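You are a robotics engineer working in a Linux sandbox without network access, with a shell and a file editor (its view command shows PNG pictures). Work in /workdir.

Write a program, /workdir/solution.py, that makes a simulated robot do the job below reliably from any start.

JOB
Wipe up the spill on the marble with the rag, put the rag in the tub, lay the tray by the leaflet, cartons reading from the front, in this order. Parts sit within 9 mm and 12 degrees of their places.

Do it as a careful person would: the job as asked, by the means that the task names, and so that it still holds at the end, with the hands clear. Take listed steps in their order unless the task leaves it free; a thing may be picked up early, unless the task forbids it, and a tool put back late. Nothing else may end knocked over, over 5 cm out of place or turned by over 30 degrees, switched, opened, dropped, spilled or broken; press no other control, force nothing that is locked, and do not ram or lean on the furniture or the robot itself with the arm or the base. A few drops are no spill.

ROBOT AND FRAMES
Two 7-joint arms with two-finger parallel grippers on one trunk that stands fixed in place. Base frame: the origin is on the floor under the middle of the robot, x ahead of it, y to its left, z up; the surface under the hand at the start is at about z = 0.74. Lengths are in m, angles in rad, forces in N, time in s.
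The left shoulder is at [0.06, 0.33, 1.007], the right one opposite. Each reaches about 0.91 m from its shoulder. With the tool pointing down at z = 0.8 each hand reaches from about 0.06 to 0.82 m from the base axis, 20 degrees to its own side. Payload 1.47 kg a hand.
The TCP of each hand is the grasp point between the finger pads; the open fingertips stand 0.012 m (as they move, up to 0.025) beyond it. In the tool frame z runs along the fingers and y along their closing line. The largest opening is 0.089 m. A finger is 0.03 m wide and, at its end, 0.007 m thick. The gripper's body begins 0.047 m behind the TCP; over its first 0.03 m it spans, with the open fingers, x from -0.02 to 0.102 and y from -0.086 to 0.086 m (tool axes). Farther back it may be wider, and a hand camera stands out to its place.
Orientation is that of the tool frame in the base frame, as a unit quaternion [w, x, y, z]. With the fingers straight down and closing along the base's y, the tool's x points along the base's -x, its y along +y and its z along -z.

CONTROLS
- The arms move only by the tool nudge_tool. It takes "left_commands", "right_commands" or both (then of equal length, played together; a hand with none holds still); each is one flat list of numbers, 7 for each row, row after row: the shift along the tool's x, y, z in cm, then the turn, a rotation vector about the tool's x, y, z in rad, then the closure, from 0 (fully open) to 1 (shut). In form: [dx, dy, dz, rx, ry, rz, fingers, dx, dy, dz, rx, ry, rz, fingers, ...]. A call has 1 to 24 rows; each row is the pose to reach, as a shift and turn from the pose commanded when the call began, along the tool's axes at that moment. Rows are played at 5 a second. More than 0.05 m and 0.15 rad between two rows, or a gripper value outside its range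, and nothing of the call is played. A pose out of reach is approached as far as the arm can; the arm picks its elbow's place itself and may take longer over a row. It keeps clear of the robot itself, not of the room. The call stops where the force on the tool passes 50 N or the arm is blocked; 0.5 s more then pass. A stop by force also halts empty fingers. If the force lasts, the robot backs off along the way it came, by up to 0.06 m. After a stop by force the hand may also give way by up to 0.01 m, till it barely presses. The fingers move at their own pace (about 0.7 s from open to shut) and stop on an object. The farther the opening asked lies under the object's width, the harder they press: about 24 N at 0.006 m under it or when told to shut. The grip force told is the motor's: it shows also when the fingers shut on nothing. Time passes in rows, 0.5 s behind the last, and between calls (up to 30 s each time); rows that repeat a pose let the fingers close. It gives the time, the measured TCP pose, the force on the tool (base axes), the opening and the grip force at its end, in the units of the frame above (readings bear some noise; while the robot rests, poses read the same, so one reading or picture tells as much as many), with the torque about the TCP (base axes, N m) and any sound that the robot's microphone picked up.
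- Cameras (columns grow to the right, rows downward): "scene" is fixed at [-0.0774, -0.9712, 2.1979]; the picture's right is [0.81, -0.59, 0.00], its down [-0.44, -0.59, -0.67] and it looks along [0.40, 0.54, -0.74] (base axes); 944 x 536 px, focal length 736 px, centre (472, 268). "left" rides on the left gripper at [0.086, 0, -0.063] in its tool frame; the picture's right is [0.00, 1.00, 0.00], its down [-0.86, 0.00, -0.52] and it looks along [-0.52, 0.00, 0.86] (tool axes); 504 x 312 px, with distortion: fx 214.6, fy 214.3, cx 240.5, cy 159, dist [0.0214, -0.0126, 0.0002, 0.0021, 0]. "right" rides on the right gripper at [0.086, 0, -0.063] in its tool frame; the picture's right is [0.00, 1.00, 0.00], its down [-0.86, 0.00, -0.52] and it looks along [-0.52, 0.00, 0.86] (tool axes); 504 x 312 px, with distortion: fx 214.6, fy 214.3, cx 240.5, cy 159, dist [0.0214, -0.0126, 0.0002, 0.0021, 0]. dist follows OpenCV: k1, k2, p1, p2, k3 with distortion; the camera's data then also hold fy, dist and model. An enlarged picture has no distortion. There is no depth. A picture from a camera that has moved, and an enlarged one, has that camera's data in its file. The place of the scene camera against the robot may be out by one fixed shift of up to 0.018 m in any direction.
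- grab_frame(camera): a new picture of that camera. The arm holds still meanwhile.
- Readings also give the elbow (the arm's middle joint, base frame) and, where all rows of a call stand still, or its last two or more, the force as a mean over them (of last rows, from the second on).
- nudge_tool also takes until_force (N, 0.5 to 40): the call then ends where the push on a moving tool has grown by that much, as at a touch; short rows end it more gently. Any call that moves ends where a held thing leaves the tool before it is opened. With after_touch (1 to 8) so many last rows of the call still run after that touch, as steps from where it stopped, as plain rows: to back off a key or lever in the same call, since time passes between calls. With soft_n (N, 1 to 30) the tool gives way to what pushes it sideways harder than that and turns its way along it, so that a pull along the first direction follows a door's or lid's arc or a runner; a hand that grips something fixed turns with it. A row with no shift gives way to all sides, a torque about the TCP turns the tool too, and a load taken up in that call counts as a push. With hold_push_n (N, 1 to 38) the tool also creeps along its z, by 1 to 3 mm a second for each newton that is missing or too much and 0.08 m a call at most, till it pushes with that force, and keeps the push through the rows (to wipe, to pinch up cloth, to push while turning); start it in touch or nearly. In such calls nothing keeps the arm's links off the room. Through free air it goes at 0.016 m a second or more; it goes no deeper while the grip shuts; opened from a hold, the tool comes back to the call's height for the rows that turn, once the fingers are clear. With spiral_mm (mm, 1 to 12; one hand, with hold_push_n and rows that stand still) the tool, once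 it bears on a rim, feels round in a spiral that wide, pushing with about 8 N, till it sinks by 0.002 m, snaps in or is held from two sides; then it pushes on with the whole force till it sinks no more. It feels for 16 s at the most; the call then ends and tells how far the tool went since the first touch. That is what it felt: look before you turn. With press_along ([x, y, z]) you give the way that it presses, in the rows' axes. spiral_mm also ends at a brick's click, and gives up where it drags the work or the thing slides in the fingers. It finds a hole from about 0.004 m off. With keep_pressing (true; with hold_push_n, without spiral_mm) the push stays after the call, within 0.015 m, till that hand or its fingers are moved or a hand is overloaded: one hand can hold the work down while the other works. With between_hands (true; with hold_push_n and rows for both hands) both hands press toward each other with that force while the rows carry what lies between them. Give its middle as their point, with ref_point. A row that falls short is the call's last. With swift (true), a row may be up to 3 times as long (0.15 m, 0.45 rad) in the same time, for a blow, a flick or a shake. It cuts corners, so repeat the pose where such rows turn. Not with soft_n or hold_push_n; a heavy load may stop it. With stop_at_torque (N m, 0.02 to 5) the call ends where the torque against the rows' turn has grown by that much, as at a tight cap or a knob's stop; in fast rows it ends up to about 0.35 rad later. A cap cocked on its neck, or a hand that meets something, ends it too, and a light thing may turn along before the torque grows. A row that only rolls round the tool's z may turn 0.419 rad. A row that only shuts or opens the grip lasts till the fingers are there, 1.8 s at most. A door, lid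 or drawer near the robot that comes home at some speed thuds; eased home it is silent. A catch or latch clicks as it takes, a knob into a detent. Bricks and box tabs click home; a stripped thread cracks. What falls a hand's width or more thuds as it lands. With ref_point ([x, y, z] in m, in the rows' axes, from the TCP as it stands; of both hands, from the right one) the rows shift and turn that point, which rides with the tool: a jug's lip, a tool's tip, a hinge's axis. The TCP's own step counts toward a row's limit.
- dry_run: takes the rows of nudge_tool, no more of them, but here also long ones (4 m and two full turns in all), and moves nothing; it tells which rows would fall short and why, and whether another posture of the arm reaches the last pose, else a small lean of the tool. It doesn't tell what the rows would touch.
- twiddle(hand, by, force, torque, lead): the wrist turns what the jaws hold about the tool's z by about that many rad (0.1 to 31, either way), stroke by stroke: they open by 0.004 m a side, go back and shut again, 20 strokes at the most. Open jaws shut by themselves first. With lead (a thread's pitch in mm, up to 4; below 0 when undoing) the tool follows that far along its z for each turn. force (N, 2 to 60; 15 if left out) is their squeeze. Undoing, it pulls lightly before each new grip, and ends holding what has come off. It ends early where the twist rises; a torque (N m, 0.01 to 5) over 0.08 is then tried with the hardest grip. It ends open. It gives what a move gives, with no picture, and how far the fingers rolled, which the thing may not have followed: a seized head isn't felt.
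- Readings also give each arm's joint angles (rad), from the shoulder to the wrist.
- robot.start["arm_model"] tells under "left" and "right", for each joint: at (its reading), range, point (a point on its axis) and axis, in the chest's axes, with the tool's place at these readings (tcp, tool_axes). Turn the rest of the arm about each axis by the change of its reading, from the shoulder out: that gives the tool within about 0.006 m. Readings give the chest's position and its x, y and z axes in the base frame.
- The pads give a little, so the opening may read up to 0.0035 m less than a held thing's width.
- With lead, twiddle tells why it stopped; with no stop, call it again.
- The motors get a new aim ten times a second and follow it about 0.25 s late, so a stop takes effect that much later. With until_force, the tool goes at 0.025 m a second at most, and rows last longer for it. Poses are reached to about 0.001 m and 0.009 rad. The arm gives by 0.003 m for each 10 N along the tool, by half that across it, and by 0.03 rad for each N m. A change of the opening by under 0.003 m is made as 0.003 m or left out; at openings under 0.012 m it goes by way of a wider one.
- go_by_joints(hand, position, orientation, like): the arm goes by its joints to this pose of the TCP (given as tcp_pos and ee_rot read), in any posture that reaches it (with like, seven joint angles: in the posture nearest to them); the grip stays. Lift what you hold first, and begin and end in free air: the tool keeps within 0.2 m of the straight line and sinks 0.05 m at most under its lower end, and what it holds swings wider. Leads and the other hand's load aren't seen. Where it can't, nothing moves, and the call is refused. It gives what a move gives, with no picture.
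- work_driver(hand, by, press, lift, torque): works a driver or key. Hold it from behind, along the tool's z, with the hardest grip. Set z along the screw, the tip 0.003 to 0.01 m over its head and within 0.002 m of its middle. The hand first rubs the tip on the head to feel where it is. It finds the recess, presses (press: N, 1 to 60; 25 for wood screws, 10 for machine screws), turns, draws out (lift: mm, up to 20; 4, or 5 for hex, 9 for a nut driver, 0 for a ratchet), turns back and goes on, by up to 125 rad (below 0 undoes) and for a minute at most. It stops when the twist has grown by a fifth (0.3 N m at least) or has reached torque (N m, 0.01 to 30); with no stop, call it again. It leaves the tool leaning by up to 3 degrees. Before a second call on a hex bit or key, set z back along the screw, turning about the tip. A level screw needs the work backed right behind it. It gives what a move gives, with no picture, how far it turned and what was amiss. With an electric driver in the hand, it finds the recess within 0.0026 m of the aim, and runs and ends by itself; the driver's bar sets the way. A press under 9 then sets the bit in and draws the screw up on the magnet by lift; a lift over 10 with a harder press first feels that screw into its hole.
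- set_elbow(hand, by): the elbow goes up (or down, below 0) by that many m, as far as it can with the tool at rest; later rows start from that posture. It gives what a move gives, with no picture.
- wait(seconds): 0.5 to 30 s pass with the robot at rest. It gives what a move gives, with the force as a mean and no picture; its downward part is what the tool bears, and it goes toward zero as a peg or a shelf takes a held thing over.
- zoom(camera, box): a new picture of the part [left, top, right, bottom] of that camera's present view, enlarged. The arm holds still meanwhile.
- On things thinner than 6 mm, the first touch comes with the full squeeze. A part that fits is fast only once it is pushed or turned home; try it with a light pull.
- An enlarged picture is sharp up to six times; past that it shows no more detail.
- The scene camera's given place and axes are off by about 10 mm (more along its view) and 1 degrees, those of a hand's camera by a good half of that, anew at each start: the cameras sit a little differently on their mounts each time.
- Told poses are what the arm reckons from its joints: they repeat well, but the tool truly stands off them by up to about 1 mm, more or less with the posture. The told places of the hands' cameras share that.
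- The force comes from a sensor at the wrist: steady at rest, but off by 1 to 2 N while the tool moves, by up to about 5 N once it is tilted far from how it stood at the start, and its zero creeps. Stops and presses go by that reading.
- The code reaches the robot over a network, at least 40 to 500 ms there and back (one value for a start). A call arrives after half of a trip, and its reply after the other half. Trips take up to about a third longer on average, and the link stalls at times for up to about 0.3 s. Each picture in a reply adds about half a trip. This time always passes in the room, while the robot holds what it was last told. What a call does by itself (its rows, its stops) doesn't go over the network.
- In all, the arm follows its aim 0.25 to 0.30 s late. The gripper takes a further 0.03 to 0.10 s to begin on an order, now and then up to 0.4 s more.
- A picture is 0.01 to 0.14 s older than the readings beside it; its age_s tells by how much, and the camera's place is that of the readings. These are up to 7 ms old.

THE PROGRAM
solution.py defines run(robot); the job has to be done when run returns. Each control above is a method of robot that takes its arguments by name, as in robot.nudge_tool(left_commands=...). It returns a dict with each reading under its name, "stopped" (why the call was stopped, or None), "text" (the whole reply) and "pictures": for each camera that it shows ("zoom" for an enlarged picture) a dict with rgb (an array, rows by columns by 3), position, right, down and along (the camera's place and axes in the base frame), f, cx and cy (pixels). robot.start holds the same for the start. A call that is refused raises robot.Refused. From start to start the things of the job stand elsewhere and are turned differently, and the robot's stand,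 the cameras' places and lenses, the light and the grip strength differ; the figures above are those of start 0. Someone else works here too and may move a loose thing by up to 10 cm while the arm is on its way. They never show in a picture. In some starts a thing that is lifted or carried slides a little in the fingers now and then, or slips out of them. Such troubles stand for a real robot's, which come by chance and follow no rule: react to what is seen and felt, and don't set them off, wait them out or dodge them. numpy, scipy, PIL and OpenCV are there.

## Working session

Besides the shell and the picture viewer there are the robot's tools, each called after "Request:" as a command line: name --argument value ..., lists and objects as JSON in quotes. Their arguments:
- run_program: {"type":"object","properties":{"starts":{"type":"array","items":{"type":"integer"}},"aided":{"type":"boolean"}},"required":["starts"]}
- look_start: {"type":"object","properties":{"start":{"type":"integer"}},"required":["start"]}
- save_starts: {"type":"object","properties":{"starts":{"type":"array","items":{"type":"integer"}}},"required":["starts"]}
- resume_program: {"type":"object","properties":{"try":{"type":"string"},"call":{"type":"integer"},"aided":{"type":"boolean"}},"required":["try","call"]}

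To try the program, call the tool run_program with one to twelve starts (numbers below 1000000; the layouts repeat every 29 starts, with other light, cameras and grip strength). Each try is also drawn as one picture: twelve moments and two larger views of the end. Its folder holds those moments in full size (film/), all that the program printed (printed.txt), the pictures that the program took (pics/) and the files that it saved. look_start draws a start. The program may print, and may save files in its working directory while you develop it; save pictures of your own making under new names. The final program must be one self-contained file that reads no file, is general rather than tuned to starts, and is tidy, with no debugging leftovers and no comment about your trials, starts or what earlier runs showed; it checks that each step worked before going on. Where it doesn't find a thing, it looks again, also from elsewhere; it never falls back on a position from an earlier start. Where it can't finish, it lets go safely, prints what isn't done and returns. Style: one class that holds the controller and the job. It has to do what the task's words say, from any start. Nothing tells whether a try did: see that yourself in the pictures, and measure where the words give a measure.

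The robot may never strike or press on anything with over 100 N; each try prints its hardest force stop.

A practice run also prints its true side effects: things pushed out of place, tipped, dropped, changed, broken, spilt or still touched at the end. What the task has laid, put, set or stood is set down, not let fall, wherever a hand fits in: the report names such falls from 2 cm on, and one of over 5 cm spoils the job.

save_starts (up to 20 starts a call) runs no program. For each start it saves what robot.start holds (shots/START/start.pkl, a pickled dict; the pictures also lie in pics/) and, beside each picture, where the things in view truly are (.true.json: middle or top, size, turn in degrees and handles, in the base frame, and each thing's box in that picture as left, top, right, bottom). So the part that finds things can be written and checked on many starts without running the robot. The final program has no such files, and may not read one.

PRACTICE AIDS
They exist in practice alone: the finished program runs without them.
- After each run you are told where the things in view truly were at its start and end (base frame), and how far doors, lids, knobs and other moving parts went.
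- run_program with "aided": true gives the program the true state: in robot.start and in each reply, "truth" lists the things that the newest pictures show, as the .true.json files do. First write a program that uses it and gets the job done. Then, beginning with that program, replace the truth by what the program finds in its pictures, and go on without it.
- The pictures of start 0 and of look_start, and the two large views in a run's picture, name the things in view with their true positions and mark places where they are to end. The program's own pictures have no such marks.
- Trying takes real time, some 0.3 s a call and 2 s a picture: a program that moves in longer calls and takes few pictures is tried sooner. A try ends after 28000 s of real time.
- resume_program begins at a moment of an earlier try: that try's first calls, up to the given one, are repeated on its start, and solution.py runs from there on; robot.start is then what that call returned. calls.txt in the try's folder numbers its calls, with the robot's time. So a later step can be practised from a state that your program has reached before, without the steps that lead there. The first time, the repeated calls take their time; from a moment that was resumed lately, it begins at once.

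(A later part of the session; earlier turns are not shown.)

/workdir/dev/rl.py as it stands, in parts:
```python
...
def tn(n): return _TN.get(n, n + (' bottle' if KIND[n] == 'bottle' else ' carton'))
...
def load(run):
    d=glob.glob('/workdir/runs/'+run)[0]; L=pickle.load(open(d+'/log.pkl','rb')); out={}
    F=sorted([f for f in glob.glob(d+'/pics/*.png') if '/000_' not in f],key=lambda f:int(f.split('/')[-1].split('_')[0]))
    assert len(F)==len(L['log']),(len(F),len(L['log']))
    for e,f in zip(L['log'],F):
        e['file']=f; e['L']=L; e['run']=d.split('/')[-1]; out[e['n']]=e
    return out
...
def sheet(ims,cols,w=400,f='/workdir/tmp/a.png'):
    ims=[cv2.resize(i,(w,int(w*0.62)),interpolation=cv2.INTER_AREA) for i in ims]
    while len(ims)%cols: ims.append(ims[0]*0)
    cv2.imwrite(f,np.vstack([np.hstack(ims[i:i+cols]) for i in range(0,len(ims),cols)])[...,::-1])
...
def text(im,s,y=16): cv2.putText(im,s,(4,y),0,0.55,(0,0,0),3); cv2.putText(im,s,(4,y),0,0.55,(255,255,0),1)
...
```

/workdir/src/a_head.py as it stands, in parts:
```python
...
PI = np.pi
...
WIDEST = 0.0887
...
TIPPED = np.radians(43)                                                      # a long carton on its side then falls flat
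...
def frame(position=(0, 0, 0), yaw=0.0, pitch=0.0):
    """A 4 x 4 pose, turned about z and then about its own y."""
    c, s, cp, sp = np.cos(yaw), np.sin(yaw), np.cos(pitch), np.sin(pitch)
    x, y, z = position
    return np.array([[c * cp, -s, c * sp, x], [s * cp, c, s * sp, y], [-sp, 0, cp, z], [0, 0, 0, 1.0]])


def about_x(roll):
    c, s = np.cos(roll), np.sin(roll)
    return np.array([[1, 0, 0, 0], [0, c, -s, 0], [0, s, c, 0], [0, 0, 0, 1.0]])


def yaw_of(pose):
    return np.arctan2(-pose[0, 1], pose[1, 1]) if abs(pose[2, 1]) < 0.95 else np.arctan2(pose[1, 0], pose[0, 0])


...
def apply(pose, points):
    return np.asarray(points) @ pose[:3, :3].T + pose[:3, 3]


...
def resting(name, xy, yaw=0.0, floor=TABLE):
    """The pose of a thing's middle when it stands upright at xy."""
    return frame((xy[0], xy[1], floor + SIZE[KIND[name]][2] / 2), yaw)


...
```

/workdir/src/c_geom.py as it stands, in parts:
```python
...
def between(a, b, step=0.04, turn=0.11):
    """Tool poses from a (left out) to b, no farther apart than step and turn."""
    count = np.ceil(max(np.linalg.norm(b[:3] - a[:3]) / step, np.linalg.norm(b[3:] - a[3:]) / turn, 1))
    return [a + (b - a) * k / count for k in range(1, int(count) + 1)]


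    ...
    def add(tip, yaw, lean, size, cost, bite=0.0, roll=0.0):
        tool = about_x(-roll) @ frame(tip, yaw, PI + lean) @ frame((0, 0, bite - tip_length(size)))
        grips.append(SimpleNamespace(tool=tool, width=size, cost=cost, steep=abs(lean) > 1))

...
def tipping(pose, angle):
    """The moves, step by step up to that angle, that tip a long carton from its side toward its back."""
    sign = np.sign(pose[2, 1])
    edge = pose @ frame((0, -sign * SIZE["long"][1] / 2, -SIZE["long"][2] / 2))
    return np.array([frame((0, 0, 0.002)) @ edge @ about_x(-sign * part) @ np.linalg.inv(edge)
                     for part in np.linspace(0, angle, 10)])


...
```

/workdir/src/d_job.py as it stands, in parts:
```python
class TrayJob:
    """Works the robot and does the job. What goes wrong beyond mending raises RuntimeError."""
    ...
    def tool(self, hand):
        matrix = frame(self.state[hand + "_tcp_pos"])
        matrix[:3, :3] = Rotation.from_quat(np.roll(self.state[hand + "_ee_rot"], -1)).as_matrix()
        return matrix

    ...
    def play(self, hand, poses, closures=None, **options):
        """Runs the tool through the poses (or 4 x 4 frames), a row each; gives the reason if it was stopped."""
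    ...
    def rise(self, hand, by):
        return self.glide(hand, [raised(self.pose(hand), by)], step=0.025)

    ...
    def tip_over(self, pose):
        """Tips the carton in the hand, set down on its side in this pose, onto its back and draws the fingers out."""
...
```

```bash
cd /workdir && cat dev/spy.py dev/rl.py dev/rp.py dev/ed.py; ls runs | tail -30
```

```text
# ======== development wrapper ========
import pickle, time, time as _time, traceback
ROLL = 0; REAL = 4000; DROP = 0; SEED = 0; RAGDROP = 0; SLID = 0; WEDGE = 0
_TN = {'tray': 'guest tray', 'tub': 'tub', 'rag': 'rag', 'leaflet': 'leaflet'}
def _tn(n): return _TN.get(n, n + (' bottle' if KIND[n] == 'bottle' else ' carton'))
_cal = calibrate; _left = []
def calibrate(views, middle):
    r = _cal(views, middle); _left.append(round(r[1] * 1000, 2)); return r
class Spy(TrayJob):
    def __init__(self, robot):
        super().__init__(robot); self.truth = {}; self.n = 0; self.log = []; self.t0 = _time.time()
        self.note(self.state)
    def note(self, reply):
        for t in reply.get('truth') or []: self.truth[t['name']] = t
    def say(self, *a):
        print('[%d %.0fs r%.0f]' % (self.n, self.state['time_s'], _time.time() - self.t0), *a, file=self.__dict__.setdefault('fh', open('spy.txt', 'w')) if 'fh' not in self.__dict__ else self.fh, flush=True)
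    def call(self, control, **a):
        if time.time() - self.t0 > REAL: raise KeyboardInterrupt('too long')
        try: r = super().call(control, **a)
        except self.robot.Refused as e:
            self.say('REFUSED', control, str(e)[:150]); raise
        self.n += 1; self.note(r)
        if self.n > LIMIT: raise KeyboardInterrupt('too many calls')
        if r.get('stopped') and 'until_force' not in a: self.say('STOP', r['stopped'])
        if 'sound' in r['text'].lower() or 'thud' in r['text']: self.say('SOUND', [l for l in r['text'].split('\n') if 'ound' in l or 'thud' in l])
        if control in ('grab_frame', 'zoom'):
            h = a['camera']; p = dict(list(r['pictures'].values())[0]); p.pop('rgb')
            self.log.append(dict(n=self.n, pic=p, hand=h, tool=self.tool(h), opening=self.opening(h), truth=dict(self.truth), things=dict(self.things),
                                 held=self.held and dict(vars(self.held)), where=[f.name for f in traceback.extract_stack()[-9:-1]]))
        return r
    def err(self, name, pose=None):
        t = self.truth.get(_tn(name)); pose = self.things[name] if pose is None else pose
        if not t: return 'at %s %.0f' % (pose[:3, 3].round(3), np.degrees(yaw_of(pose)))
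        c = np.array(t.get('centre', t.get('top')))
        y = np.degrees(wrap(yaw_of(pose) - np.radians(t.get('yaw', 0)), PI if name in ('tray', 'tub') else 2 * PI)) if KIND[name] not in ('bottle', 'rag') else 0
        return 'at %s err %s %.1f tilt %s%s' % (pose[:2, 3].round(3), ((pose[:2, 3] - c[:2]) * 1000).round(1), y, t.get('tilt'), (' LYING' if lying(pose) else '') + ('' if name not in PLACES or flat(name, pose) else ' PROPPED z %.3f/%.3f tilt %.0f' % (pose[2, 3], c[2], np.degrees(np.arccos(pose[2, 2])))))
    def locate(self, view, name):
        ok = super().locate(view, name)
        self.say('  locate', view.hand, name, self.err(name) if ok else 'NO')
        if ok and roll_of(name, self.things[name]): print('roll %.0f/%s' % (np.degrees(roll_of(name, self.things[name])), self.truth.get(_tn(name), {}).get('tilt')), end=' '); self.say('ROLLED %.0f' % np.degrees(roll_of(name, self.things[name])))
        return ok
    def set_up_camera(self, hand, y):
        r = super().set_up_camera(hand, y); self.say('camera', hand, len(r), (self.mount[hand] * 1000).round(1), self.white[hand].round(), _left); return r
    def look_for_leaflet(self, *a):
        super().look_for_leaflet(*a); self.say('leaflet', self.err('leaflet'))
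    def pick(self, name, plan):
        self.say('pick', name, plan.hand, plan.pick.round(3), '->', getattr(plan, 'place', np.zeros(0)).round(3), 'cost %.1f' % getattr(plan, 'cost', 0))
        ok = super().pick(name, plan); self.say('  picked', ok, self.opening(plan.hand), self.state[plan.hand + '_joint angles']); return ok
    def near(self, *a):
        self.say('NEAR', *a); self.__dict__.setdefault('nears', []).append('%d:%s' % (self.n, ' '.join(map(str, a))))
    def still_there(self, hand, name):
        r = super().still_there(hand, name)
        if r is None: self.near('notthere', name[:6])
        return r
    def look_at(self, name, hand=None, tries=4):
        n = sum(1 for l in self.log if 'snap' in l['where']); r = super().look_at(name, hand, tries); n = sum(1 for l in self.log if 'snap' in l['where']) - n
        if n > 2 or r is None: self.near('looks', name[:6], n, 'FAIL' if r is None else '')
        return r
    def lower(self, hand, pose, force=3.0, step=0.003):
        r = super().lower(hand, pose, force, step)
        if r: self.say('  touch %.1f above aim' % ((self.pose(hand)[2] - pose[2]) * 1000), 'z %.4f' % self.pose(hand)[2], self.state[hand + '_wrist_force'])
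        return r
    def look_at_spill(self, s):
        r = super().look_at_spill(s); self.say('spill', len(r), (r.min(0).round(3), r.max(0).round(3)) if len(r) else ''); return r
    def find(self, name, hand=None):
        self.say(' find', name, 'missed' if name in self.missed else ''); return super().find(name, hand)
    def swing(self, hand, pose):
        self.say('  swing', hand); return super().swing(hand, pose)
    def untwist(self, hand):
        self.say('  untwist', hand, self.state[hand + '_joint angles']); super().untwist(hand)
    def rub(self, points):
        self.say('rub', len(points), self.opening(self.held.hand)); super().rub(points); self.say('rubbed', self.opening(self.held.hand))
    def release(self):
        self.say('  release', self.held.name, self.pose(self.held.hand).round(3)); super().release()
    def put(self, plan):
        rng = self.__dict__.setdefault('rng', np.random.default_rng(SEED + int(abs(self.state['left_tcp_pos'][0]) * 1e5)))
        done = self.__dict__.setdefault('dropped', set()); name, hand = self.held.name, plan.hand
        if ROLL and name == ('comb', 'comb', 'dental kit')[self.__dict__.setdefault('which', rng.integers(3))] and self.__dict__.get('rolls', 0) < ROLL and self.within('tray', plan.goal[:2, 3]):
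            self.rolls = self.__dict__.get('rolls', 0) + 1; self.rise(hand, 0.035); T = self.things['tray']
            edge = rng.choice([-0.085, -0.085, -0.0227 if name == 'comb' else 0.085, 0.085 if name == 'comb' else -0.085]); off = rng.choice([-1, 1]) * rng.uniform(0.003, 0.011)
            d = (rng.uniform(-0.06, 0.0), edge + off - PLACES[name][1]); p = plan.place + np.r_[T[:2, :2] @ d, 0, rng.normal() * 0.03, 0]
            self.travel(hand, raised(p, 0.036)); self.say('ROLLDROP', name, edge, round(off, 3)); held, self.held = self.held, None; c = self.closure[hand]
            self.play(hand, [self.pose(hand)] * 3, [c - 0.25] * 3); self.play(hand, [raised(self.pose(hand), 0.03)]); self.held = held; held.least = np.inf
            raise RuntimeError('DROPPED %s %.3f %.3f' % (name, edge, off))
        if WEDGE and name not in done and name in ('comb', 'shower cap', 'soap') and rng.random() < WEDGE * (1 if name == 'comb' else 0.5):
            done.add(name); self.rise(hand, 0.035); T = self.things['tray']
            d = {'comb': (rng.uniform(-0.01, 0.01), 0.0165), 'shower cap': (0.013, -0.0105), 'soap': (0.013, -0.0105)}[name]
            p = plan.place + np.r_[T[:2, :2] @ d, 0, 0, 0]
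            self.travel(hand, raised(p, 0.035)); self.glide(hand, [raised(p, 0.015)], step=0.01); self.say('WEDGE', name); print('WEDGE', name); self.release(); return
        if SLID and KIND[name] == 'bottle' and not plan.grip.steep and rng.random() < SLID:
            by = rng.choice([0.015, 0.024, 0.029]); held, self.held = self.held, None
            self.jaws(hand, 0.03); self.rise(hand, by); self.jaws(hand, 0.015); self.say('SLID', name, by, self.opening(hand)); print('SLID', name, by); self.held = held
        if name not in done and rng.random() < DROP * (1.5 if KIND[name] == 'bottle' else 1):
            done.add(name); self.rise(hand, 0.035)
            route = find_route(hand, self.pose(hand), raised(plan.place, 0.032), self.hand_points(hand), self.obstacles())
            poses = [self.pose(hand)]
            for c in route:
                if abs(unwound(hand, c) - poses[-1]).max() > 2e-4: poses += between(poses[-1], unwound(hand, c), 0.025, 0.1)
            d = np.array([np.linalg.norm(p[:2] - poses[-1][:2]) for p in poses])
            k = max(2, int(np.argmin(abs(d - rng.uniform(0.02, 0.17))))); k = min(k, len(poses) - 1)
            poses = poses[1:k + 1] + [poses[min(k + 1, len(poses) - 1)]] * 2
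            if KIND[name] == 'bottle' and rng.random() < 0.6:
                t = -np.sign(poses[-1][4] - 0.3)
                poses = poses[:-2] + [poses[-3] + np.array([0, 0, 0, 0, 0.1 * t * i]) for i in (1, 2, 3, 4, 4, 4)]
            self.say('DROP', name, poses[-1].round(3)); held, self.held = self.held, None; c = self.closure[hand]
            self.play(hand, poses, [c] * (len(poses) - 3) + [c - 0.17] * 3)
            self.play(hand, [raised(self.pose(hand), 0.03)]); self.held = held; held.least = np.inf
            raise RuntimeError('DROPPED ' + name)
        done.add(name); super().put(plan)
    def plan_drag(self, name):
        r = super().plan_drag(name); self.say('DRAG', name, r and (r[0], r[1].round(3), r[2].round(3))); print('DRAG', name, bool(r)); return r
    def plan_pinch(self, view):
        r = super().plan_pinch(view); self.say('  pinch', r[0], r[1].round(3), ((r[1][:2] - self.things['rag'][:2, 3]) * 1000).round()); return r
    def backing(self, view, name):
        r = super().backing(view, name)
        if name == 'rag': self.say('  backing rag %.2f' % r)
        return r
    def travel(self, hand, goal, alone=True):
        if RAGDROP and self.held and self.held.name == 'rag' and self.held.hand == hand and not self.__dict__.get('ragdropped'):
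            rng = self.__dict__.setdefault('rng2', np.random.default_rng(SEED + int(abs(self.things['tray'][0, 3]) * 1e6)))
            self.rt = self.__dict__.get('rt', 0) + 1
            if rng.random() < 0.35 or self.rt >= 4:
                self.ragdropped = True
                route = find_route(hand, self.pose(hand), goal, self.hand_points(hand), self.obstacles())
                poses = [self.pose(hand)]
                for c in route:
                    if abs(unwound(hand, c) - poses[-1]).max() > 2e-4: poses += between(poses[-1], unwound(hand, c), 0.025, 0.1)
                poses = poses[1:max(2, int(len(poses) * rng.uniform(0.3, 1)))]; poses += [poses[-1]] * 3
                self.say('DROP rag', self.rt, poses[-1].round(3)); held, self.held = self.held, None
                self.play(hand, poses, [1.0] * (len(poses) - 4) + [0.5] * 4)
                self.held = held; held.least = np.inf
                raise RuntimeError('DROPPED rag')
        super().travel(hand, goal, alone)
    def wipe(self):
        if WIPE: super().wipe()
    def stow_rag(self):
        if WIPE: super().stow_rag()
    def lay_tray(self):
        if ROLL:
            self.square_tray()
            for name in ('dental kit', 'comb', 'dental kit', 'comb'): self.lay(name)
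        elif LAY: super().lay_tray()
    def tip_over(self, pose):
        self.say('TIP', pose[:2, 3].round(3), self.state[self.held.hand + '_joint angles']); print('TIP', end=' '); super().tip_over(pose)
    def report(self):
        tr = self.truth.get('guest tray')
        if not tr: return
        out = []
        yaw = FRONT + wrap(np.radians(tr['yaw']) - FRONT, PI); T = resting('tray', tr['centre'], yaw)
        for n, xy in PLACES.items():
            t = self.truth.get(_tn(n))
            if t:
                d = (apply(np.linalg.inv(T), t['centre'])[:2] - xy) * 1000
                out.append('%s %.0f,%.0f %s t%s' % (n[:6], *d, '' if KIND[n] == 'bottle' else '%.0f' % np.degrees(wrap(np.radians(t['yaw']) - yaw)), t['tilt']))
        print('TRUE', tr['yaw'], ' | '.join(out))
def run(robot):
    job = Spy(robot)
    try: job.run()
    except KeyboardInterrupt as e: print('ABORT', e)
    finally:
        job.report(); print('NEAR', job.__dict__.get('nears', []), 'cal', _left, 'calls', job.n, 'pics', len(job.log), 'sim', job.state['time_s'], 'real %.0f' % (_time.time() - job.t0))
        pickle.dump(dict(log=job.log, mount=job.mount, white=job.white), open('log.pkl', 'wb'))
"""replay of logged pictures: load(run) -> list of entries with .view()"""
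import sys,pickle,glob,cv2,numpy as np
sys.path.insert(0,'/workdir/dev')
import sol
from sol import *
_TN = {'tray': 'guest tray', 'tub': 'tub', 'rag': 'rag', 'leaflet': 'leaflet'}
def tn(n): return _TN.get(n, n + (' bottle' if KIND[n] == 'bottle' else ' carton'))
def tpose(e,n):
    t=e['truth'].get(tn(n))
    if t:
        c=t.get('centre',t.get('top')); p=resting(n,c,np.radians(t.get('yaw',0)))
        if n in PLACES: p[2,3]=c[2]
        return p
class R:
    start={}
def load(run):
    d=glob.glob('/workdir/runs/'+run)[0]; L=pickle.load(open(d+'/log.pkl','rb')); out={}
    F=sorted([f for f in glob.glob(d+'/pics/*.png') if '/000_' not in f],key=lambda f:int(f.split('/')[-1].split('_')[0]))
    assert len(F)==len(L['log']),(len(F),len(L['log']))
    for e,f in zip(L['log'],F):
        e['file']=f; e['L']=L; e['run']=d.split('/')[-1]; out[e['n']]=e
    return out
def job(e):
    j=TrayJob(R); j.mount=e['L']['mount']; j.white=e['L']['white']; j.things=dict(e['things']); h=e['hand']
    j.state={h+'_tcp_pos':e['tool'][:3,3],h+'_ee_rot':np.roll(Rotation.from_matrix(e['tool'][:3,:3]).as_quat(),1),h+'_opening':e['opening']}
    j.held=e['held'] and SimpleNamespace(**e['held'])
    v=j.develop(h,dict(e['pic'],rgb=cv2.imread(e['file'])[...,::-1].copy()))
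    return j,v
def sheet(ims,cols,w=400,f='/workdir/tmp/a.png'):
    ims=[cv2.resize(i,(w,int(w*0.62)),interpolation=cv2.INTER_AREA) for i in ims]
    while len(ims)%cols: ims.append(ims[0]*0)
    cv2.imwrite(f,np.vstack([np.hstack(ims[i:i+cols]) for i in range(0,len(ims),cols)])[...,::-1])
def draw(im,v,pts,col): cv2.polylines(im,[np.round(outline(v,pts)*16).astype(np.int32)],True,col,1,cv2.LINE_AA,4)
def text(im,s,y=16): cv2.putText(im,s,(4,y),0,0.55,(0,0,0),3); cv2.putText(im,s,(4,y),0,0.55,(255,255,0),1)
if __name__=='__main__':
    # rl.py run name n n n ... : pictures with the sightings of name ('-' for none)
    ims=[]
    for a in sys.argv[1:]:
        run,name,ns=a.split(':'); E=load(run); name=[k for k in KIND if k.startswith(name)] if name else None
        for n in ns.split(','):
            e=E[int(n)]; j,v=job(e); im=(255*(v.rgb/255.)**0.8).astype(np.uint8); s=''
            cv2.drawContours(im,cv2.findContours((~v.valid).astype(np.uint8),cv2.RETR_LIST,cv2.CHAIN_APPROX_NONE)[0],-1,(120,0,0),1)
            if name:
                k=name[0]
                cv2.drawContours(im,cv2.findContours(colour_mask(v,k,0).astype(np.uint8),cv2.RETR_LIST,cv2.CHAIN_APPROX_NONE)[0],-1,(0,200,255),1)
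                for p,ag in j.sightings(v,k,0.1)[:2]:
                    draw(im,v,extent(k,p),(255,0,0)); s+=' %.2f/%.2f'%(ag,share_seen(v,extent(k,p)))
                    if KIND[k] in LOGO: s+='P' if read_print(v,k,p) is not None else 'x'
            text(im,n+s); ims.append(im)
    sheet(ims,4)
"""replay helpers for final-build runs (no log): calibrated views from a run's pics"""
import sys,glob,json,cv2,numpy as np
sys.path.insert(0,'/workdir/dev')
import sol as S
def num(f): return int(f.split('/')[-1].split('_')[0])
def load(f):
    p=json.load(open(f[:-4]+'.json')); p['rgb']=cv2.imread(f)[...,::-1].copy(); return S.straighten(p)
class Run:
    def __init__(s,d):
        s.F={num(f):f for f in glob.glob(f'/workdir/runs/{d}/pics/*.png') if num(f)>0}; s.m={}; s.w={}
        for hand,y in (('left',0.25),('right',-0.2)):
            V=[load(s.F[k]) for k in sorted(s.F) if s.F[k].endswith(hand+'.png')][:5]
            s.w[hand]=S.marble_colour(V); s.m[hand]=S.calibrate([S.add_colours(v,s.w[hand]) for v in V],(0.5,y))[0]
    def view(s,k):
        j=k
        while j not in s.F or 'zoom' in s.F[j]: j-=1
        hand='left' if 'left' in s.F[j] else 'right'
        return S.add_colours(S.remount(load(s.F[k]),s.m[hand]),s.w[hand])
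def sub(f,old,new):
    s=open(f).read(); assert s.count(old)==1,(f,old,s.count(old)); open(f,'w').write(s.replace(old,new))
def between(f,a,b,new):
    s=open(f).read(); i=s.index(a); j=s.index(b,i); open(f,'w').write(s[:i]+new+s[j:])
A,B,C,D=['/workdir/src/%s.py'%n for n in ('a_head','b_see','c_geom','d_job')]
S='/workdir/dev/spy.py'
030_start294
030_start295
030_start296
030_start297
030_start298
030_start299
030_start300
030_start301
030_start302
030_start303
030_start304
030_start305
031_start291
031_start295
031_start306
031_start307
031_start308
031_start309
031_start310
031_start311
031_start312
031_start313
031_start314
031_start315
032_start16
032_start2
032_start23
032_start3
032_start4
032_start7
```

```bash
cd /workdir && cat > dev/rolldata.py <<'E'
import sys; sys.path.insert(0,'/workdir/dev')
from rl import *
import os
def cases(pattern='032_*'):
    for d in sorted(glob.glob('/workdir/runs/'+pattern)):
        E=load(os.path.basename(d))
        for n,e in E.items():
            for name in ('comb','dental kit'):
                t=e['truth'].get(tn(name))
                if t and t.get('tilt',0)>12 and not (e['held'] and e['held']['name']==name): yield os.path.basename(d),n,e,name,t
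if __name__=='__main__':
    last=None
    for d,n,e,name,t in cases():
        key=(d,name,t['tilt'],t.get('yaw'))
        if key!=last: print(); print(d,name,{k:v for k,v in t.items() if k not in('name','box')},end=' ')
        last=key
        print(n,'z' if 'zoom' in e['file'] else '',sep='',end=' ')
E
PYTHONPATH=dev python dev/rolldata.py
```

```text
Traceback (most recent call last):
  File "/workdir/dev/rolldata.py", line 2, in <module>
    from rl import *
  File "/workdir/dev/rl.py", line 2, in <module>
    import sys,pickle,glob,cv2,numpy as np
ModuleNotFoundError: No module named 'cv2'
```

```bash
cd /workdir && PYTHONPATH=dev:$PYTHONPATH python dev/rolldata.py | cut -c1-420
```

```text
032_start16 dental kit {'centre': [0.494, 0.091, 0.754], 'size': [0.19, 0.028, 0.018], 'yaw': -108.0, 'tilt': 90, 'foot_top_z': [0.74, 0.768]} 65 66z 67z 69 70z 72 73z 75 76z 78 80 81z 82z 84 87 
032_start16 dental kit {'centre': [0.4, 0.143, 0.754], 'size': [0.19, 0.028, 0.018], 'yaw': -19.0, 'tilt': 90, 'foot_top_z': [0.74, 0.768]} 100 101z 103 106 119 120z 123 126 
032_start16 dental kit {'centre': [0.54, 0.046, 0.757], 'size': [0.19, 0.028, 0.018], 'yaw': -108.0, 'tilt': 90, 'foot_top_z': [0.743, 0.771]} 157 158z 159z 160z 162 
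032_start16 dental kit {'centre': [0.553, 0.041, 0.757], 'size': [0.19, 0.028, 0.018], 'yaw': -110.0, 'tilt': 90, 'foot_top_z': [0.743, 0.771]} 170 171z 172z 173z 175 176z 178 179z 181 183 184z 185z 187 188z 190 191z 194 197 
032_start16 dental kit {'centre': [0.544, 0.044, 0.757], 'size': [0.19, 0.028, 0.018], 'yaw': -107.0, 'tilt': 90, 'foot_top_z': [0.743, 0.771]} 204 205z 206z 208 209z 211 212z 214 215z 217 218z 220 223 
032_start16 dental kit {'centre': [0.397, 0.14, 0.754], 'size': [0.19, 0.028, 0.018], 'yaw': -63.0, 'tilt': 90, 'foot_top_z': [0.74, 0.768]} 236 237z 
032_start2 comb {'centre': [0.542, 0.096, 0.757], 'size': [0.19, 0.028, 0.018], 'yaw': -88.0, 'tilt': 90, 'foot_top_z': [0.743, 0.771]} 105 106z 107z 109 116 117z 
032_start23 dental kit {'centre': [0.509, 0.121, 0.757], 'size': [0.19, 0.028, 0.018], 'yaw': -88.0, 'tilt': 90, 'foot_top_z': [0.743, 0.771]} 61 62z 63z 65 72 73z 
032_start3 comb {'centre': [0.539, 0.093, 0.757], 'size': [0.19, 0.028, 0.018], 'yaw': -83.0, 'tilt': 90, 'foot_top_z': [0.743, 0.771]} 83 84z 85z 87 94 95z 
032_start4 comb {'centre': [0.541, 0.106, 0.758], 'size': [0.19, 0.028, 0.018], 'yaw': -86.0, 'tilt': 31, 'foot_top_z': [0.743, 0.773]} 84 85z 86z 88 90 91z 93 96 
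032_start4 comb {'centre': [0.555, 0.114, 0.757], 'size': [0.19, 0.028, 0.018], 'yaw': -82.0, 'tilt': 90, 'foot_top_z': [0.743, 0.771]} 118 119z 120z 121z 123 124z 127 128z 130 133 
032_start4 comb {'centre': [0.401, 0.063, 0.754], 'size': [0.19, 0.028, 0.018], 'yaw': 8.0, 'tilt': 90, 'foot_top_z': [0.74, 0.768]} 146 147z 149 150z 151z 153 154z 156 159 
032_start7 dental kit {'centre': [0.703, 0.124, 0.754], 'size': [0.19, 0.028, 0.018], 'yaw': -89.0, 'tilt': 90, 'foot_top_z': [0.74, 0.768]} 64 65z 66z 67z 69 
032_start7 dental kit {'centre': [0.748, 0.078, 0.754], 'size': [0.19, 0.028, 0.018], 'yaw': -90.0, 'tilt': 90, 'foot_top_z': [0.74, 0.768]} 76 77z 80 82 83z 85 86z 88 91 
032_start7 dental kit {'centre': [0.648, 0.112, 0.757], 'size': [0.19, 0.028, 0.018], 'yaw': -86.0, 'tilt': 90, 'foot_top_z': [0.743, 0.771]} 122 123z 124z 129 130z 132 133z 135 136z 138 139z 141 142z 144 145z 147 148z 151 152z 156 157z 159 160z 162 163z 165 166z 167z 170 171z 173 175 176z 177z 180 181z 
```

```bash
cd /workdir && cat > tmp/s1.py <<'E'
from rolldata import *
ims=[];last=None;c=0
for d,n,e,name,t in cases():
    if 'zoom' not in e['file']: continue
    key=(d,name,t['tilt'],t.get('yaw'))
    c=c+1 if key==last else 0; last=key
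    if c not in (0,3): continue
    j,v=job(e); im=(255*(v.rgb/255.)**0.7).astype(np.uint8)
    text(im,'%s %d t%d'%(d[-7:],n,t['tilt'])); ims.append(im)
print(len(ims)); sheet(ims,4,w=480)
E
PYTHONPATH=dev:$PYTHONPATH python tmp/s1.py
```

```text
21
```

View /workdir/tmp/a.png

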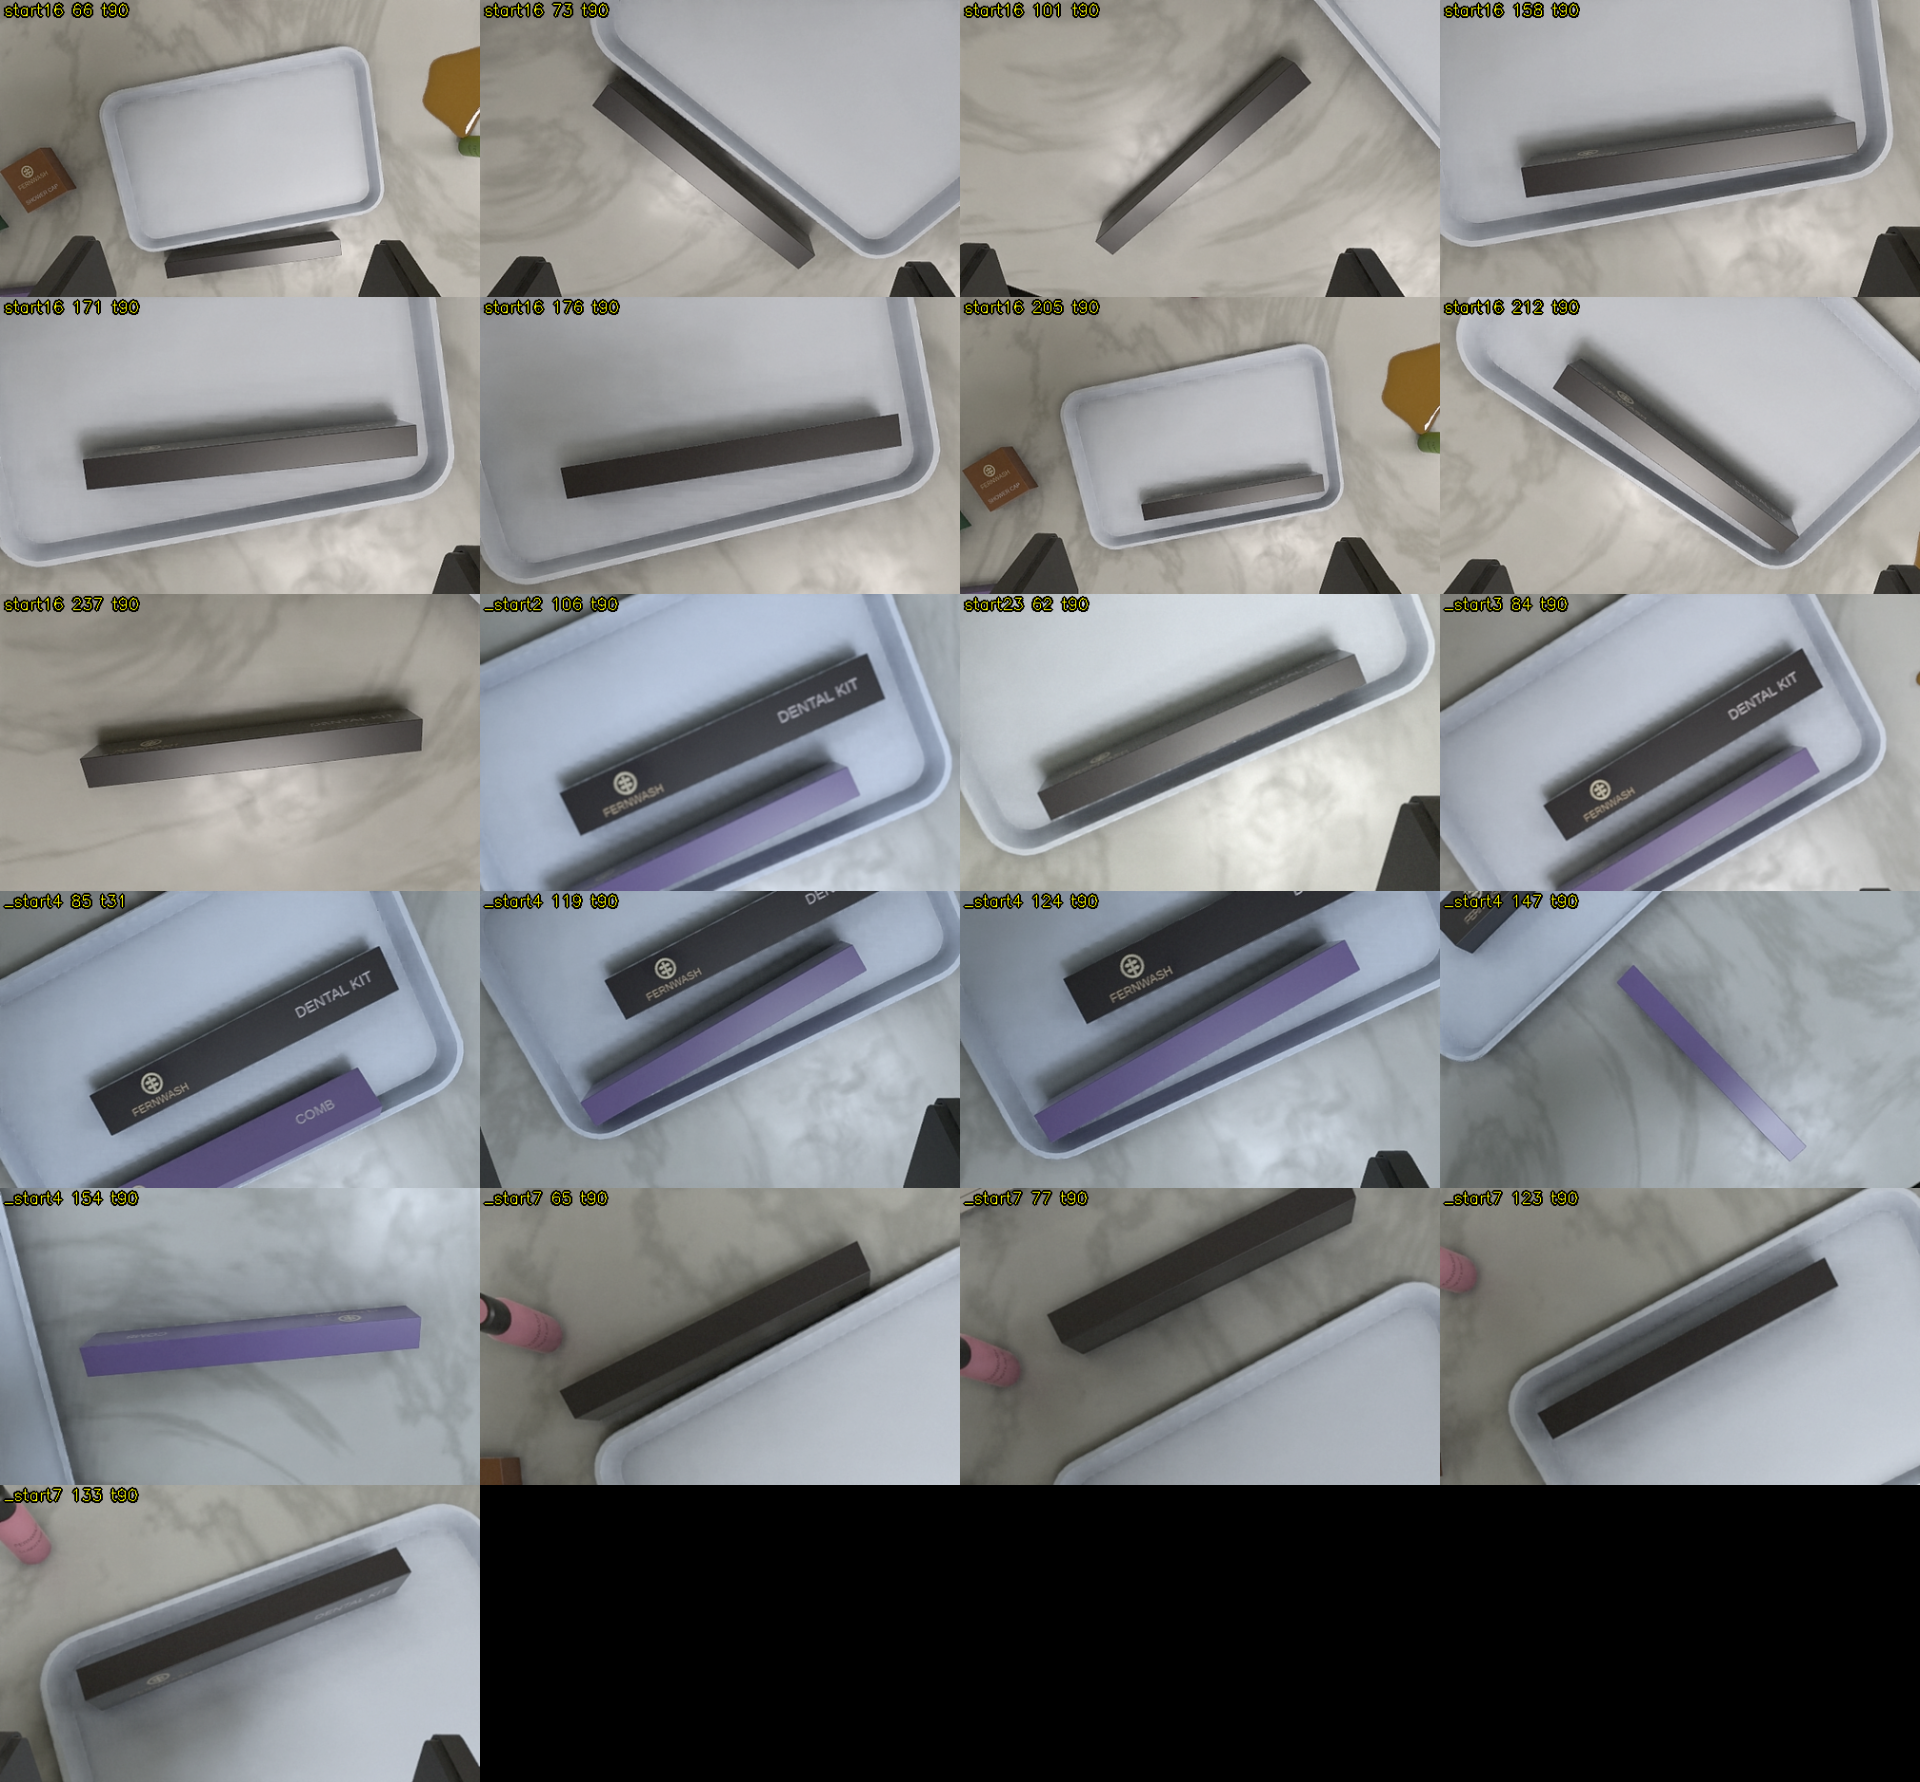

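```bash
cd /workdir && for s in 16 4 7; do echo == $s; grep -n -A7 -B5 'TIP' runs/032_start$s/spy.txt | cut -c1-190; done | head -120; sed -n 93,100p runs/032_start16/calls.txt | cut -c1-400
```

```text
== 16
55-[82 124s r135]   locate left dental kit at [0.493 0.091] err [-0.9 -0.4] 179.5 tilt 90 LYING PROPPED z 0.754/0.754 tilt 90
56-[82 124s r135] ROLLED -90
57-[82 124s r135] pick dental kit left [ 0.493  0.091  0.782  1.249 -0.   ] -> [ 0.4    0.14   0.782  2.82  -0.   ] cost 0.9
58-[89 138s r145]   picked True 0.0177 [0.742, 0.384, -0.237, 2.14, 0.145, 0.634, -1.491]
59-[94 148s r156]   touch 8.4 above aim z 0.7826 [0.0, -0.3, 0.9]
60:[94 148s r156] TIP [0.4  0.14] [0.88, 0.108, -0.36, 2.543, 0.082, 0.497, 0.129]
61-[97 157s r164]  find dental kit missed
62-[101 161s r169]   locate left dental kit at [0.399 0.143] err [-1.4 -0.3] -179.6 tilt 90 LYING PROPPED z 0.754/0.754 tilt 90
63-[101 161s r169] ROLLED -90
64-[101 161s r170] pick dental kit left [ 0.399  0.143  0.782  2.817 -0.   ] -> [ 0.4    0.14   0.782  2.817 -0.   ] cost 0.0
65-[108 172s r179]   picked True 0.0177 [0.602, 0.094, -0.094, 2.553, 0.014, 0.49, 0.168]
66-[113 180s r188]   touch 8.3 above aim z 0.7825 [0.2, -0.4, 0.3]
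67:[113 180s r188] TIP [0.4  0.14] [0.6, 0.103, -0.086, 2.541, 0.012, 0.497, 0.185]
68-[116 188s r195]  find dental kit missed
69-[120 192s r200]   locate left dental kit at [0.4   0.141] err [-1.1  0.1] -180.0 tilt 90 LYING PROPPED z 0.754/0.754 tilt 90
70-[120 192s r200] ROLLED -90
71-[120 192s r200] pick dental kit right [ 0.4    0.141  0.782  2.81  -0.   ] -> [ 0.4    0.14   0.782  4.381 -0.   ] cost 0.5
72-[128 208s r213]   picked True 0.0177 [0.38, 0.731, 0.668, 1.735, -0.569, 0.878, 1.632]
73-[133 219s r222]   touch 8.2 above aim z 0.7824 [0.2, 0.2, 0.3]
74:[133 219s r222] TIP [0.4  0.14] [0.206, 0.862, 0.915, 1.717, -0.805, 0.979, 0.192]
75-[136 227s r231]  find dental kit missed
76-[140 235s r238]   locate left dental kit at [0.38  0.149] err [-1.4  0.5] 0.3 tilt 0
77-[140 235s r238] pick dental kit left [ 0.375  0.134  0.771  4.385 -0.   ] -> [ 0.587  0.044  0.774  1.294 -0.   ] cost 0.3
78-[147 246s r246]   picked True 0.0276 [0.168, 0.093, 0.377, 2.615, -0.091, 0.438, 1.869]
79-[150 255s r256] ROLLDROP dental kit -0.085 0.009
80-[152 257s r258]   release dental kit [ 0.523  0.068  0.84   1.253 -0.   ]
81-[154 260s r260]  find tray 
--
116-[218 360s r378] ROLLED 90
117-[218 360s r378] NEAR looks dental 4 
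118-[218 360s r379] pick dental kit left [ 0.542  0.044  0.785  1.263 -0.   ] -> [ 0.4    0.14   0.782  2.049 -0.   ] cost 0.1
119-[225 374s r390]   picked True 0.0177 [-0.269, 0.826, 0.962, 1.806, -0.826, 0.967, -0.827]
120-[230 383s r401]   touch 9.1 above aim z 0.7833 [0.8, -0.7, 0.0]
121:[230 383s r401] TIP [0.4  0.14] [-0.728, 0.293, 1.183, 2.519, -0.518, 0.567, -0.204]
122-[233 391s r408]  find dental kit missed
123-[237 396s r414]   locate left dental kit at [0.395 0.139] err [-2.4 -0.5] -179.7 tilt 90 LYING PROPPED z 0.754/0.754 tilt 90
124-[237 396s r414] ROLLED 90
== 4
79-[128 218s r222]   locate left comb at [0.555 0.114] err [-0.4 -0.1] 179.5 tilt 90 LYING PROPPED z 0.757/0.757 tilt 90
80-[128 218s r222] ROLLED -90
81-[128 218s r222] pick comb left [ 0.555  0.114  0.785  1.701 -0.   ] -> [ 0.4    0.06   0.782  3.272 -0.   ] cost 0.3
82-[135 234s r235]   picked True 0.0175 [0.792, 0.524, -0.41, 1.939, 0.304, 0.742, -1.234]
83-[140 244s r245]   touch 11.6 above aim z 0.7858 [-0.2, 0.2, 0.5]
84:[140 244s r245] TIP [0.4  0.06] [1.354, 0.269, -0.668, 2.37, 0.305, 0.579, 0.574]
85-[143 253s r252]  find comb missed
86-[147 258s r259]   locate left comb NO
87-[151 262s r266]   locate left comb NO
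88-[154 270s r273]   locate left comb at [0.401 0.063] err [0.1 0.4] -0.3 tilt 90 LYING PROPPED z 0.754/0.754 tilt 90
89-[154 270s r273] ROLLED 90
90-[154 270s r273] NEAR looks comb 3 
91-[154 270s r273] pick comb left [ 0.401  0.063  0.782  3.276 -0.   ] -> [ 0.4    0.06   0.782  3.276 -0.   ] cost 0.0
92-[161 284s r286]   picked True 0.0175 [0.906, 0.215, -0.236, 2.388, 0.099, 0.539, 0.726]
93-[166 292s r296]   touch 10.4 above aim z 0.7846 [0.0, 0.1, 0.0]
94:[166 292s r296] TIP [0.4  0.06] [0.969, 0.222, -0.29, 2.375, 0.12, 0.56, 0.712]
95-[169 301s r304]  find comb missed
96-[173 305s r310]   locate left comb at [0.395 0.085] err [-0.6  1.1] -0.5 tilt 0
97-[173 305s r310] pick comb left [ 0.381  0.083  0.771  3.272 -0.   ] -> [ 0.559  0.083  0.774  1.636 -0.   ] cost 1.9
98-[180 318s r320]   picked True 0.0273 [0.522, 0.171, 0.129, 2.494, -0.052, 0.476, 0.829]
99-[182 324s r327] ROLLDROP comb -0.085 -0.007
100-[184 326s r329]   release comb [5.200e-01 9.000e-02 8.400e-01 1.632e+00 1.000e-03]
101-[186 329s r331]  find tray 
== 7
58-[86 151s r163]   locate left dental kit at [0.749 0.078] err [0.9 0.4] -179.5 tilt 90 LYING PROPPED z 0.754/0.754 tilt 90
59-[86 151s r163] ROLLED 90
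60-[86 151s r163] pick dental kit left [0.749 0.089 0.78  1.58  0.45 ] -> [ 0.4   -0.069  0.78   1.58   0.45 ] cost 3.0
61-[93 168s r174]   picked True 0.0177 [0.33, 1.119, -0.23, 0.93, 0.728, 1.098, -1.66]
62-[99 180s r187]   touch 8.7 above aim z 0.7804 [0.3, -0.1, 0.5]
63:[99 180s r187] TIP [ 0.4  -0.08] [0.922, 0.377, -0.079, 2.225, 1.04, 0.37, -1.662]
64-[102 189s r195]  find dental kit missed
65-[106 193s r200]   locate left dental kit at [ 0.374 -0.079] err [-0.6 -0. ] -0.2 tilt 0
66-[106 193s r200] pick dental kit left [ 0.374 -0.064  0.771  1.567 -0.   ] -> [ 0.587  0.079  0.774  1.635 -0.   ] cost 0.0
67-[113 204s r211]   picked True 0.0275 [1.581, 0.546, -0.703, 2.079, 0.541, 0.698, -1.045]
68-[115 210s r218] ROLLDROP dental kit 0.085 -0.009
69-[117 212s r221]   release dental kit [0.67  0.126 0.842 1.619 0.   ]
70-[119 215s r223]  find tray 
93 146.8 s nudge_tool
94 148.4 s nudge_tool
95 151.1 s nudge_tool
96 155.0 s nudge_tool
97 156.7 s nudge_tool
98 159.4 s nudge_tool
99 160.9 s nudge_tool
100 161.0 s grab_frame
```

```bash
cd /workdir && cat > solution.py <<'E'
import numpy as np
from scipy.spatial.transform import Rotation
def run(robot):
    s=robot.start
    R=Rotation.from_quat(np.roll(s['left_ee_rot'],-1)).as_matrix()
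    print(s['text'][:900]); print('roll',np.degrees(np.arcsin(R[2,1])))
    robot.grab_frame(camera='left')
    r=robot.grab_frame(camera='scene')
    print([t for t in r.get('truth',[]) if 'dental' in t['name']])
E
```

```text
(no output)
```

Request:
resume_program --try "032_start16" --call 95 --aided true

```text
start 16: the program ran to its end; ended at 152 s after 2 calls; force stops 0; side effects: am dental is still touched; picture: runs/033_start16/film.png
truly, at the start (base frame, m): rag middle [0.558, -0.352, 0.751], its own corners [[0.521, -0.287, 0.743], [0.513, -0.304, 0.745], [0.494, -0.304, 0.743], [0.511, -0.291, 0.758]], 30% lying open; tub top [0.728, -0.4, 0.744], turned -90.0 degrees; guest tray middle [0.599, 0.049, 0.748], turned -106.0 degrees; dental kit carton middle [0.476, 0.365, 0.749], turned -82.0 degrees; comb carton middle [0.571, 0.384, 0.749], turned -110.0 degrees; soap carton middle [0.76, 0.331, 0.749], turned 179.0 degrees; shower cap carton middle [0.674, 0.263, 0.749], turned -88.0 degrees; sewing kit carton middle [0.669, 0.359, 0.749], turned -84.0 degrees; shampoo bottle middle [0.495, -0.176, 0.769], turned -155.0 degrees; conditioner bottle middle [0.756, -0.02, 0.769], turned 16.0 degrees; bath gel bottle middle [0.744, -0.27, 0.769], turned -112.0 degrees
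truly, at the end (base frame, m): rag middle [0.558, -0.352, 0.751], its own corners [[0.521, -0.287, 0.743], [0.513, -0.304, 0.745], [0.494, -0.304, 0.743], [0.511, -0.291, 0.758]], 30% lying open; tub top [0.728, -0.4, 0.744], turned -90.0 degrees; guest tray middle [0.599, 0.049, 0.748], turned -106.0 degrees; dental kit carton middle [0.403, 0.151, 0.759], turned -19.0 degrees; comb carton middle [0.571, 0.384, 0.749], turned -110.0 degrees; soap carton middle [0.76, 0.331, 0.749], turned 179.0 degrees; shower cap carton middle [0.674, 0.263, 0.749], turned -88.0 degrees; sewing kit carton middle [0.669, 0.359, 0.749], turned -84.0 degrees; shampoo bottle middle [0.495, -0.176, 0.769], turned -155.0 degrees; conditioner bottle middle [0.756, -0.02, 0.769], turned 16.0 degrees; bath gel bottle middle [0.744, -0.27, 0.769], turned -112.0 degrees
time_s: 151.1
left_tcp_pos: [0.4106, 0.1693, 0.78]
left_ee_rot: [0.362, 0.918, -0.15, -0.057]
left_wrist_force: [-0.3, -0.7, -0.2]
left_torque: [0.08, 0.0, -0.01]
left_opening: 0.0177
left_finger_force: 20.1
left_joint angles: [0.435, 0.29, -0.349, 2.396, 1.035, 1.023, -1.054]
left_elbow: [0.186, 0.291, 1.2741]
right_tcp_pos: [0.38, -0.4802, 1.06]
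right_ee_rot: [0.001, 1.0, 0.003, -0.001]
right_wrist_force: [0.1, 0.2, -0.1]
right_torque: [-0.03, 0.03, 0.0]
right_opening: 0.0888
right_finger_force: 0.1
right_joint angles: [-0.38, -0.426, -0.044, 2.185, -0.023, 1.384, -0.422]
right_elbow: [-0.009, -0.3048, 1.2959]
left joints allow a turn about the tool's z of: [1.92, -4.189]
chest position: [0.0, -0.0, 1.007]
chest axes: [[1.0, 0.0, 0.0], [0.0, 1.0, 0.0], [0.0, 0.0, 1.0]]
roll 43.00494167409147
[{'name': 'dental kit carton', 'centre': [0.403, 0.151, 0.759], 'size': [0.19, 0.028, 0.018], 'yaw': -19.0, 'tilt': 47, 'foot_top_z': [0.742, 0.776]}]
```

```bash
cd /workdir && python - <<'E'
import sys; sys.path.insert(0,'dev')
from ed import *
between(D,'    def tip_over(self, pose):','    def look_over',
'''    def tip_over(self, pose):
        """Tips the carton in the hand, set down on its side in this pose, onto its back and draws the fingers out."""
        held, self.held = self.held, None
        tools = tipping(pose, TIPPED) @ self.tool(held.hand)
        self.play(held.hand, tools)
        self.play(held.hand, [self.tool(held.hand)] * 2, [1 - 0.036 / WIDEST] * 2)
        away = frame(-0.04 * pose[:3, 2]) @ tools
        self.play(held.hand, [away[-1], away[-1], *(frame((0, 0, 0.03)) @ away[::-1])])
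        self.things[held.name] = resting(held.name, apply(pose, (0, 0, -0.023)), yaw_of(pose))
        self.missed.add(held.name)
        self.rise(held.hand, 0.06)

''')
E
cat src/a_head.py src/b_see.py src/c_geom.py src/d_job.py > solution.py; cat >> solution.py <<'E'
def run(robot):
    j=TrayJob(robot); hand='left'; t=[t for t in robot.grab_frame(camera='scene')['truth'] if t['tilt' if 'tilt' in t else 'name']==90][0]
    T=j.tool(hand); yaw=np.radians(t['yaw']); j.closure[hand]=1-0.01/WIDEST
    for roll in (-PI/2,):
        pose=frame(t['centre'],yaw)@about_x(roll)
        j.held=SimpleNamespace(hand=hand,name='comb',width=0.018,least=0.01)
        j.tip_over(pose)
    print([u for u in robot.grab_frame(camera='scene')['truth'] if u['name']==t['name']], j.pose(hand))
E
```

```text
(no output)
```

Request:
resume_program --try "032_start16" --call 94 --aided true

```text
start 16: the program ran to its end; ended at 158 s after 6 calls; force stops 0; side effects: none; picture: runs/034_start16/film.png
truly, at the start (base frame, m): rag middle [0.558, -0.352, 0.751], its own corners [[0.521, -0.287, 0.743], [0.513, -0.304, 0.745], [0.494, -0.304, 0.743], [0.511, -0.291, 0.758]], 30% lying open; tub top [0.728, -0.4, 0.744], turned -90.0 degrees; guest tray middle [0.599, 0.049, 0.748], turned -106.0 degrees; dental kit carton middle [0.476, 0.365, 0.749], turned -82.0 degrees; comb carton middle [0.571, 0.384, 0.749], turned -110.0 degrees; soap carton middle [0.76, 0.331, 0.749], turned 179.0 degrees; shower cap carton middle [0.674, 0.263, 0.749], turned -88.0 degrees; sewing kit carton middle [0.669, 0.359, 0.749], turned -84.0 degrees; shampoo bottle middle [0.495, -0.176, 0.769], turned -155.0 degrees; conditioner bottle middle [0.756, -0.02, 0.769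], turned 16.0 degrees; bath gel bottle middle [0.744, -0.27, 0.769], turned -112.0 degrees
truly, at the end (base frame, m): rag middle [0.558, -0.352, 0.751], its own corners [[0.521, -0.287, 0.743], [0.513, -0.304, 0.745], [0.494, -0.304, 0.743], [0.511, -0.291, 0.758]], 30% lying open; tub top [0.728, -0.4, 0.744], turned -90.0 degrees; guest tray middle [0.599, 0.049, 0.748], turned -106.0 degrees; dental kit carton middle [0.398, 0.137, 0.754], turned -19.0 degrees; comb carton middle [0.571, 0.384, 0.749], turned -110.0 degrees; soap carton middle [0.76, 0.331, 0.749], turned 179.0 degrees; shower cap carton middle [0.674, 0.263, 0.749], turned -88.0 degrees; sewing kit carton middle [0.669, 0.359, 0.749], turned -84.0 degrees; shampoo bottle middle [0.495, -0.176, 0.769], turned -155.0 degrees; conditioner bottle middle [0.756, -0.02, 0.769], turned 16.0 degrees; bath gel bottle middle [0.744, -0.27, 0.769], turned -112.0 degrees
[{'name': 'dental kit carton', 'centre': [0.398, 0.137, 0.754], 'size': [0.19, 0.028, 0.018], 'yaw': -19.0, 'tilt': 90, 'foot_top_z': [0.74, 0.768]}] [3.86300000e-01 1.02400000e-01 8.74400000e-01 2.82017675e+00
 1.33431411e-03]
```

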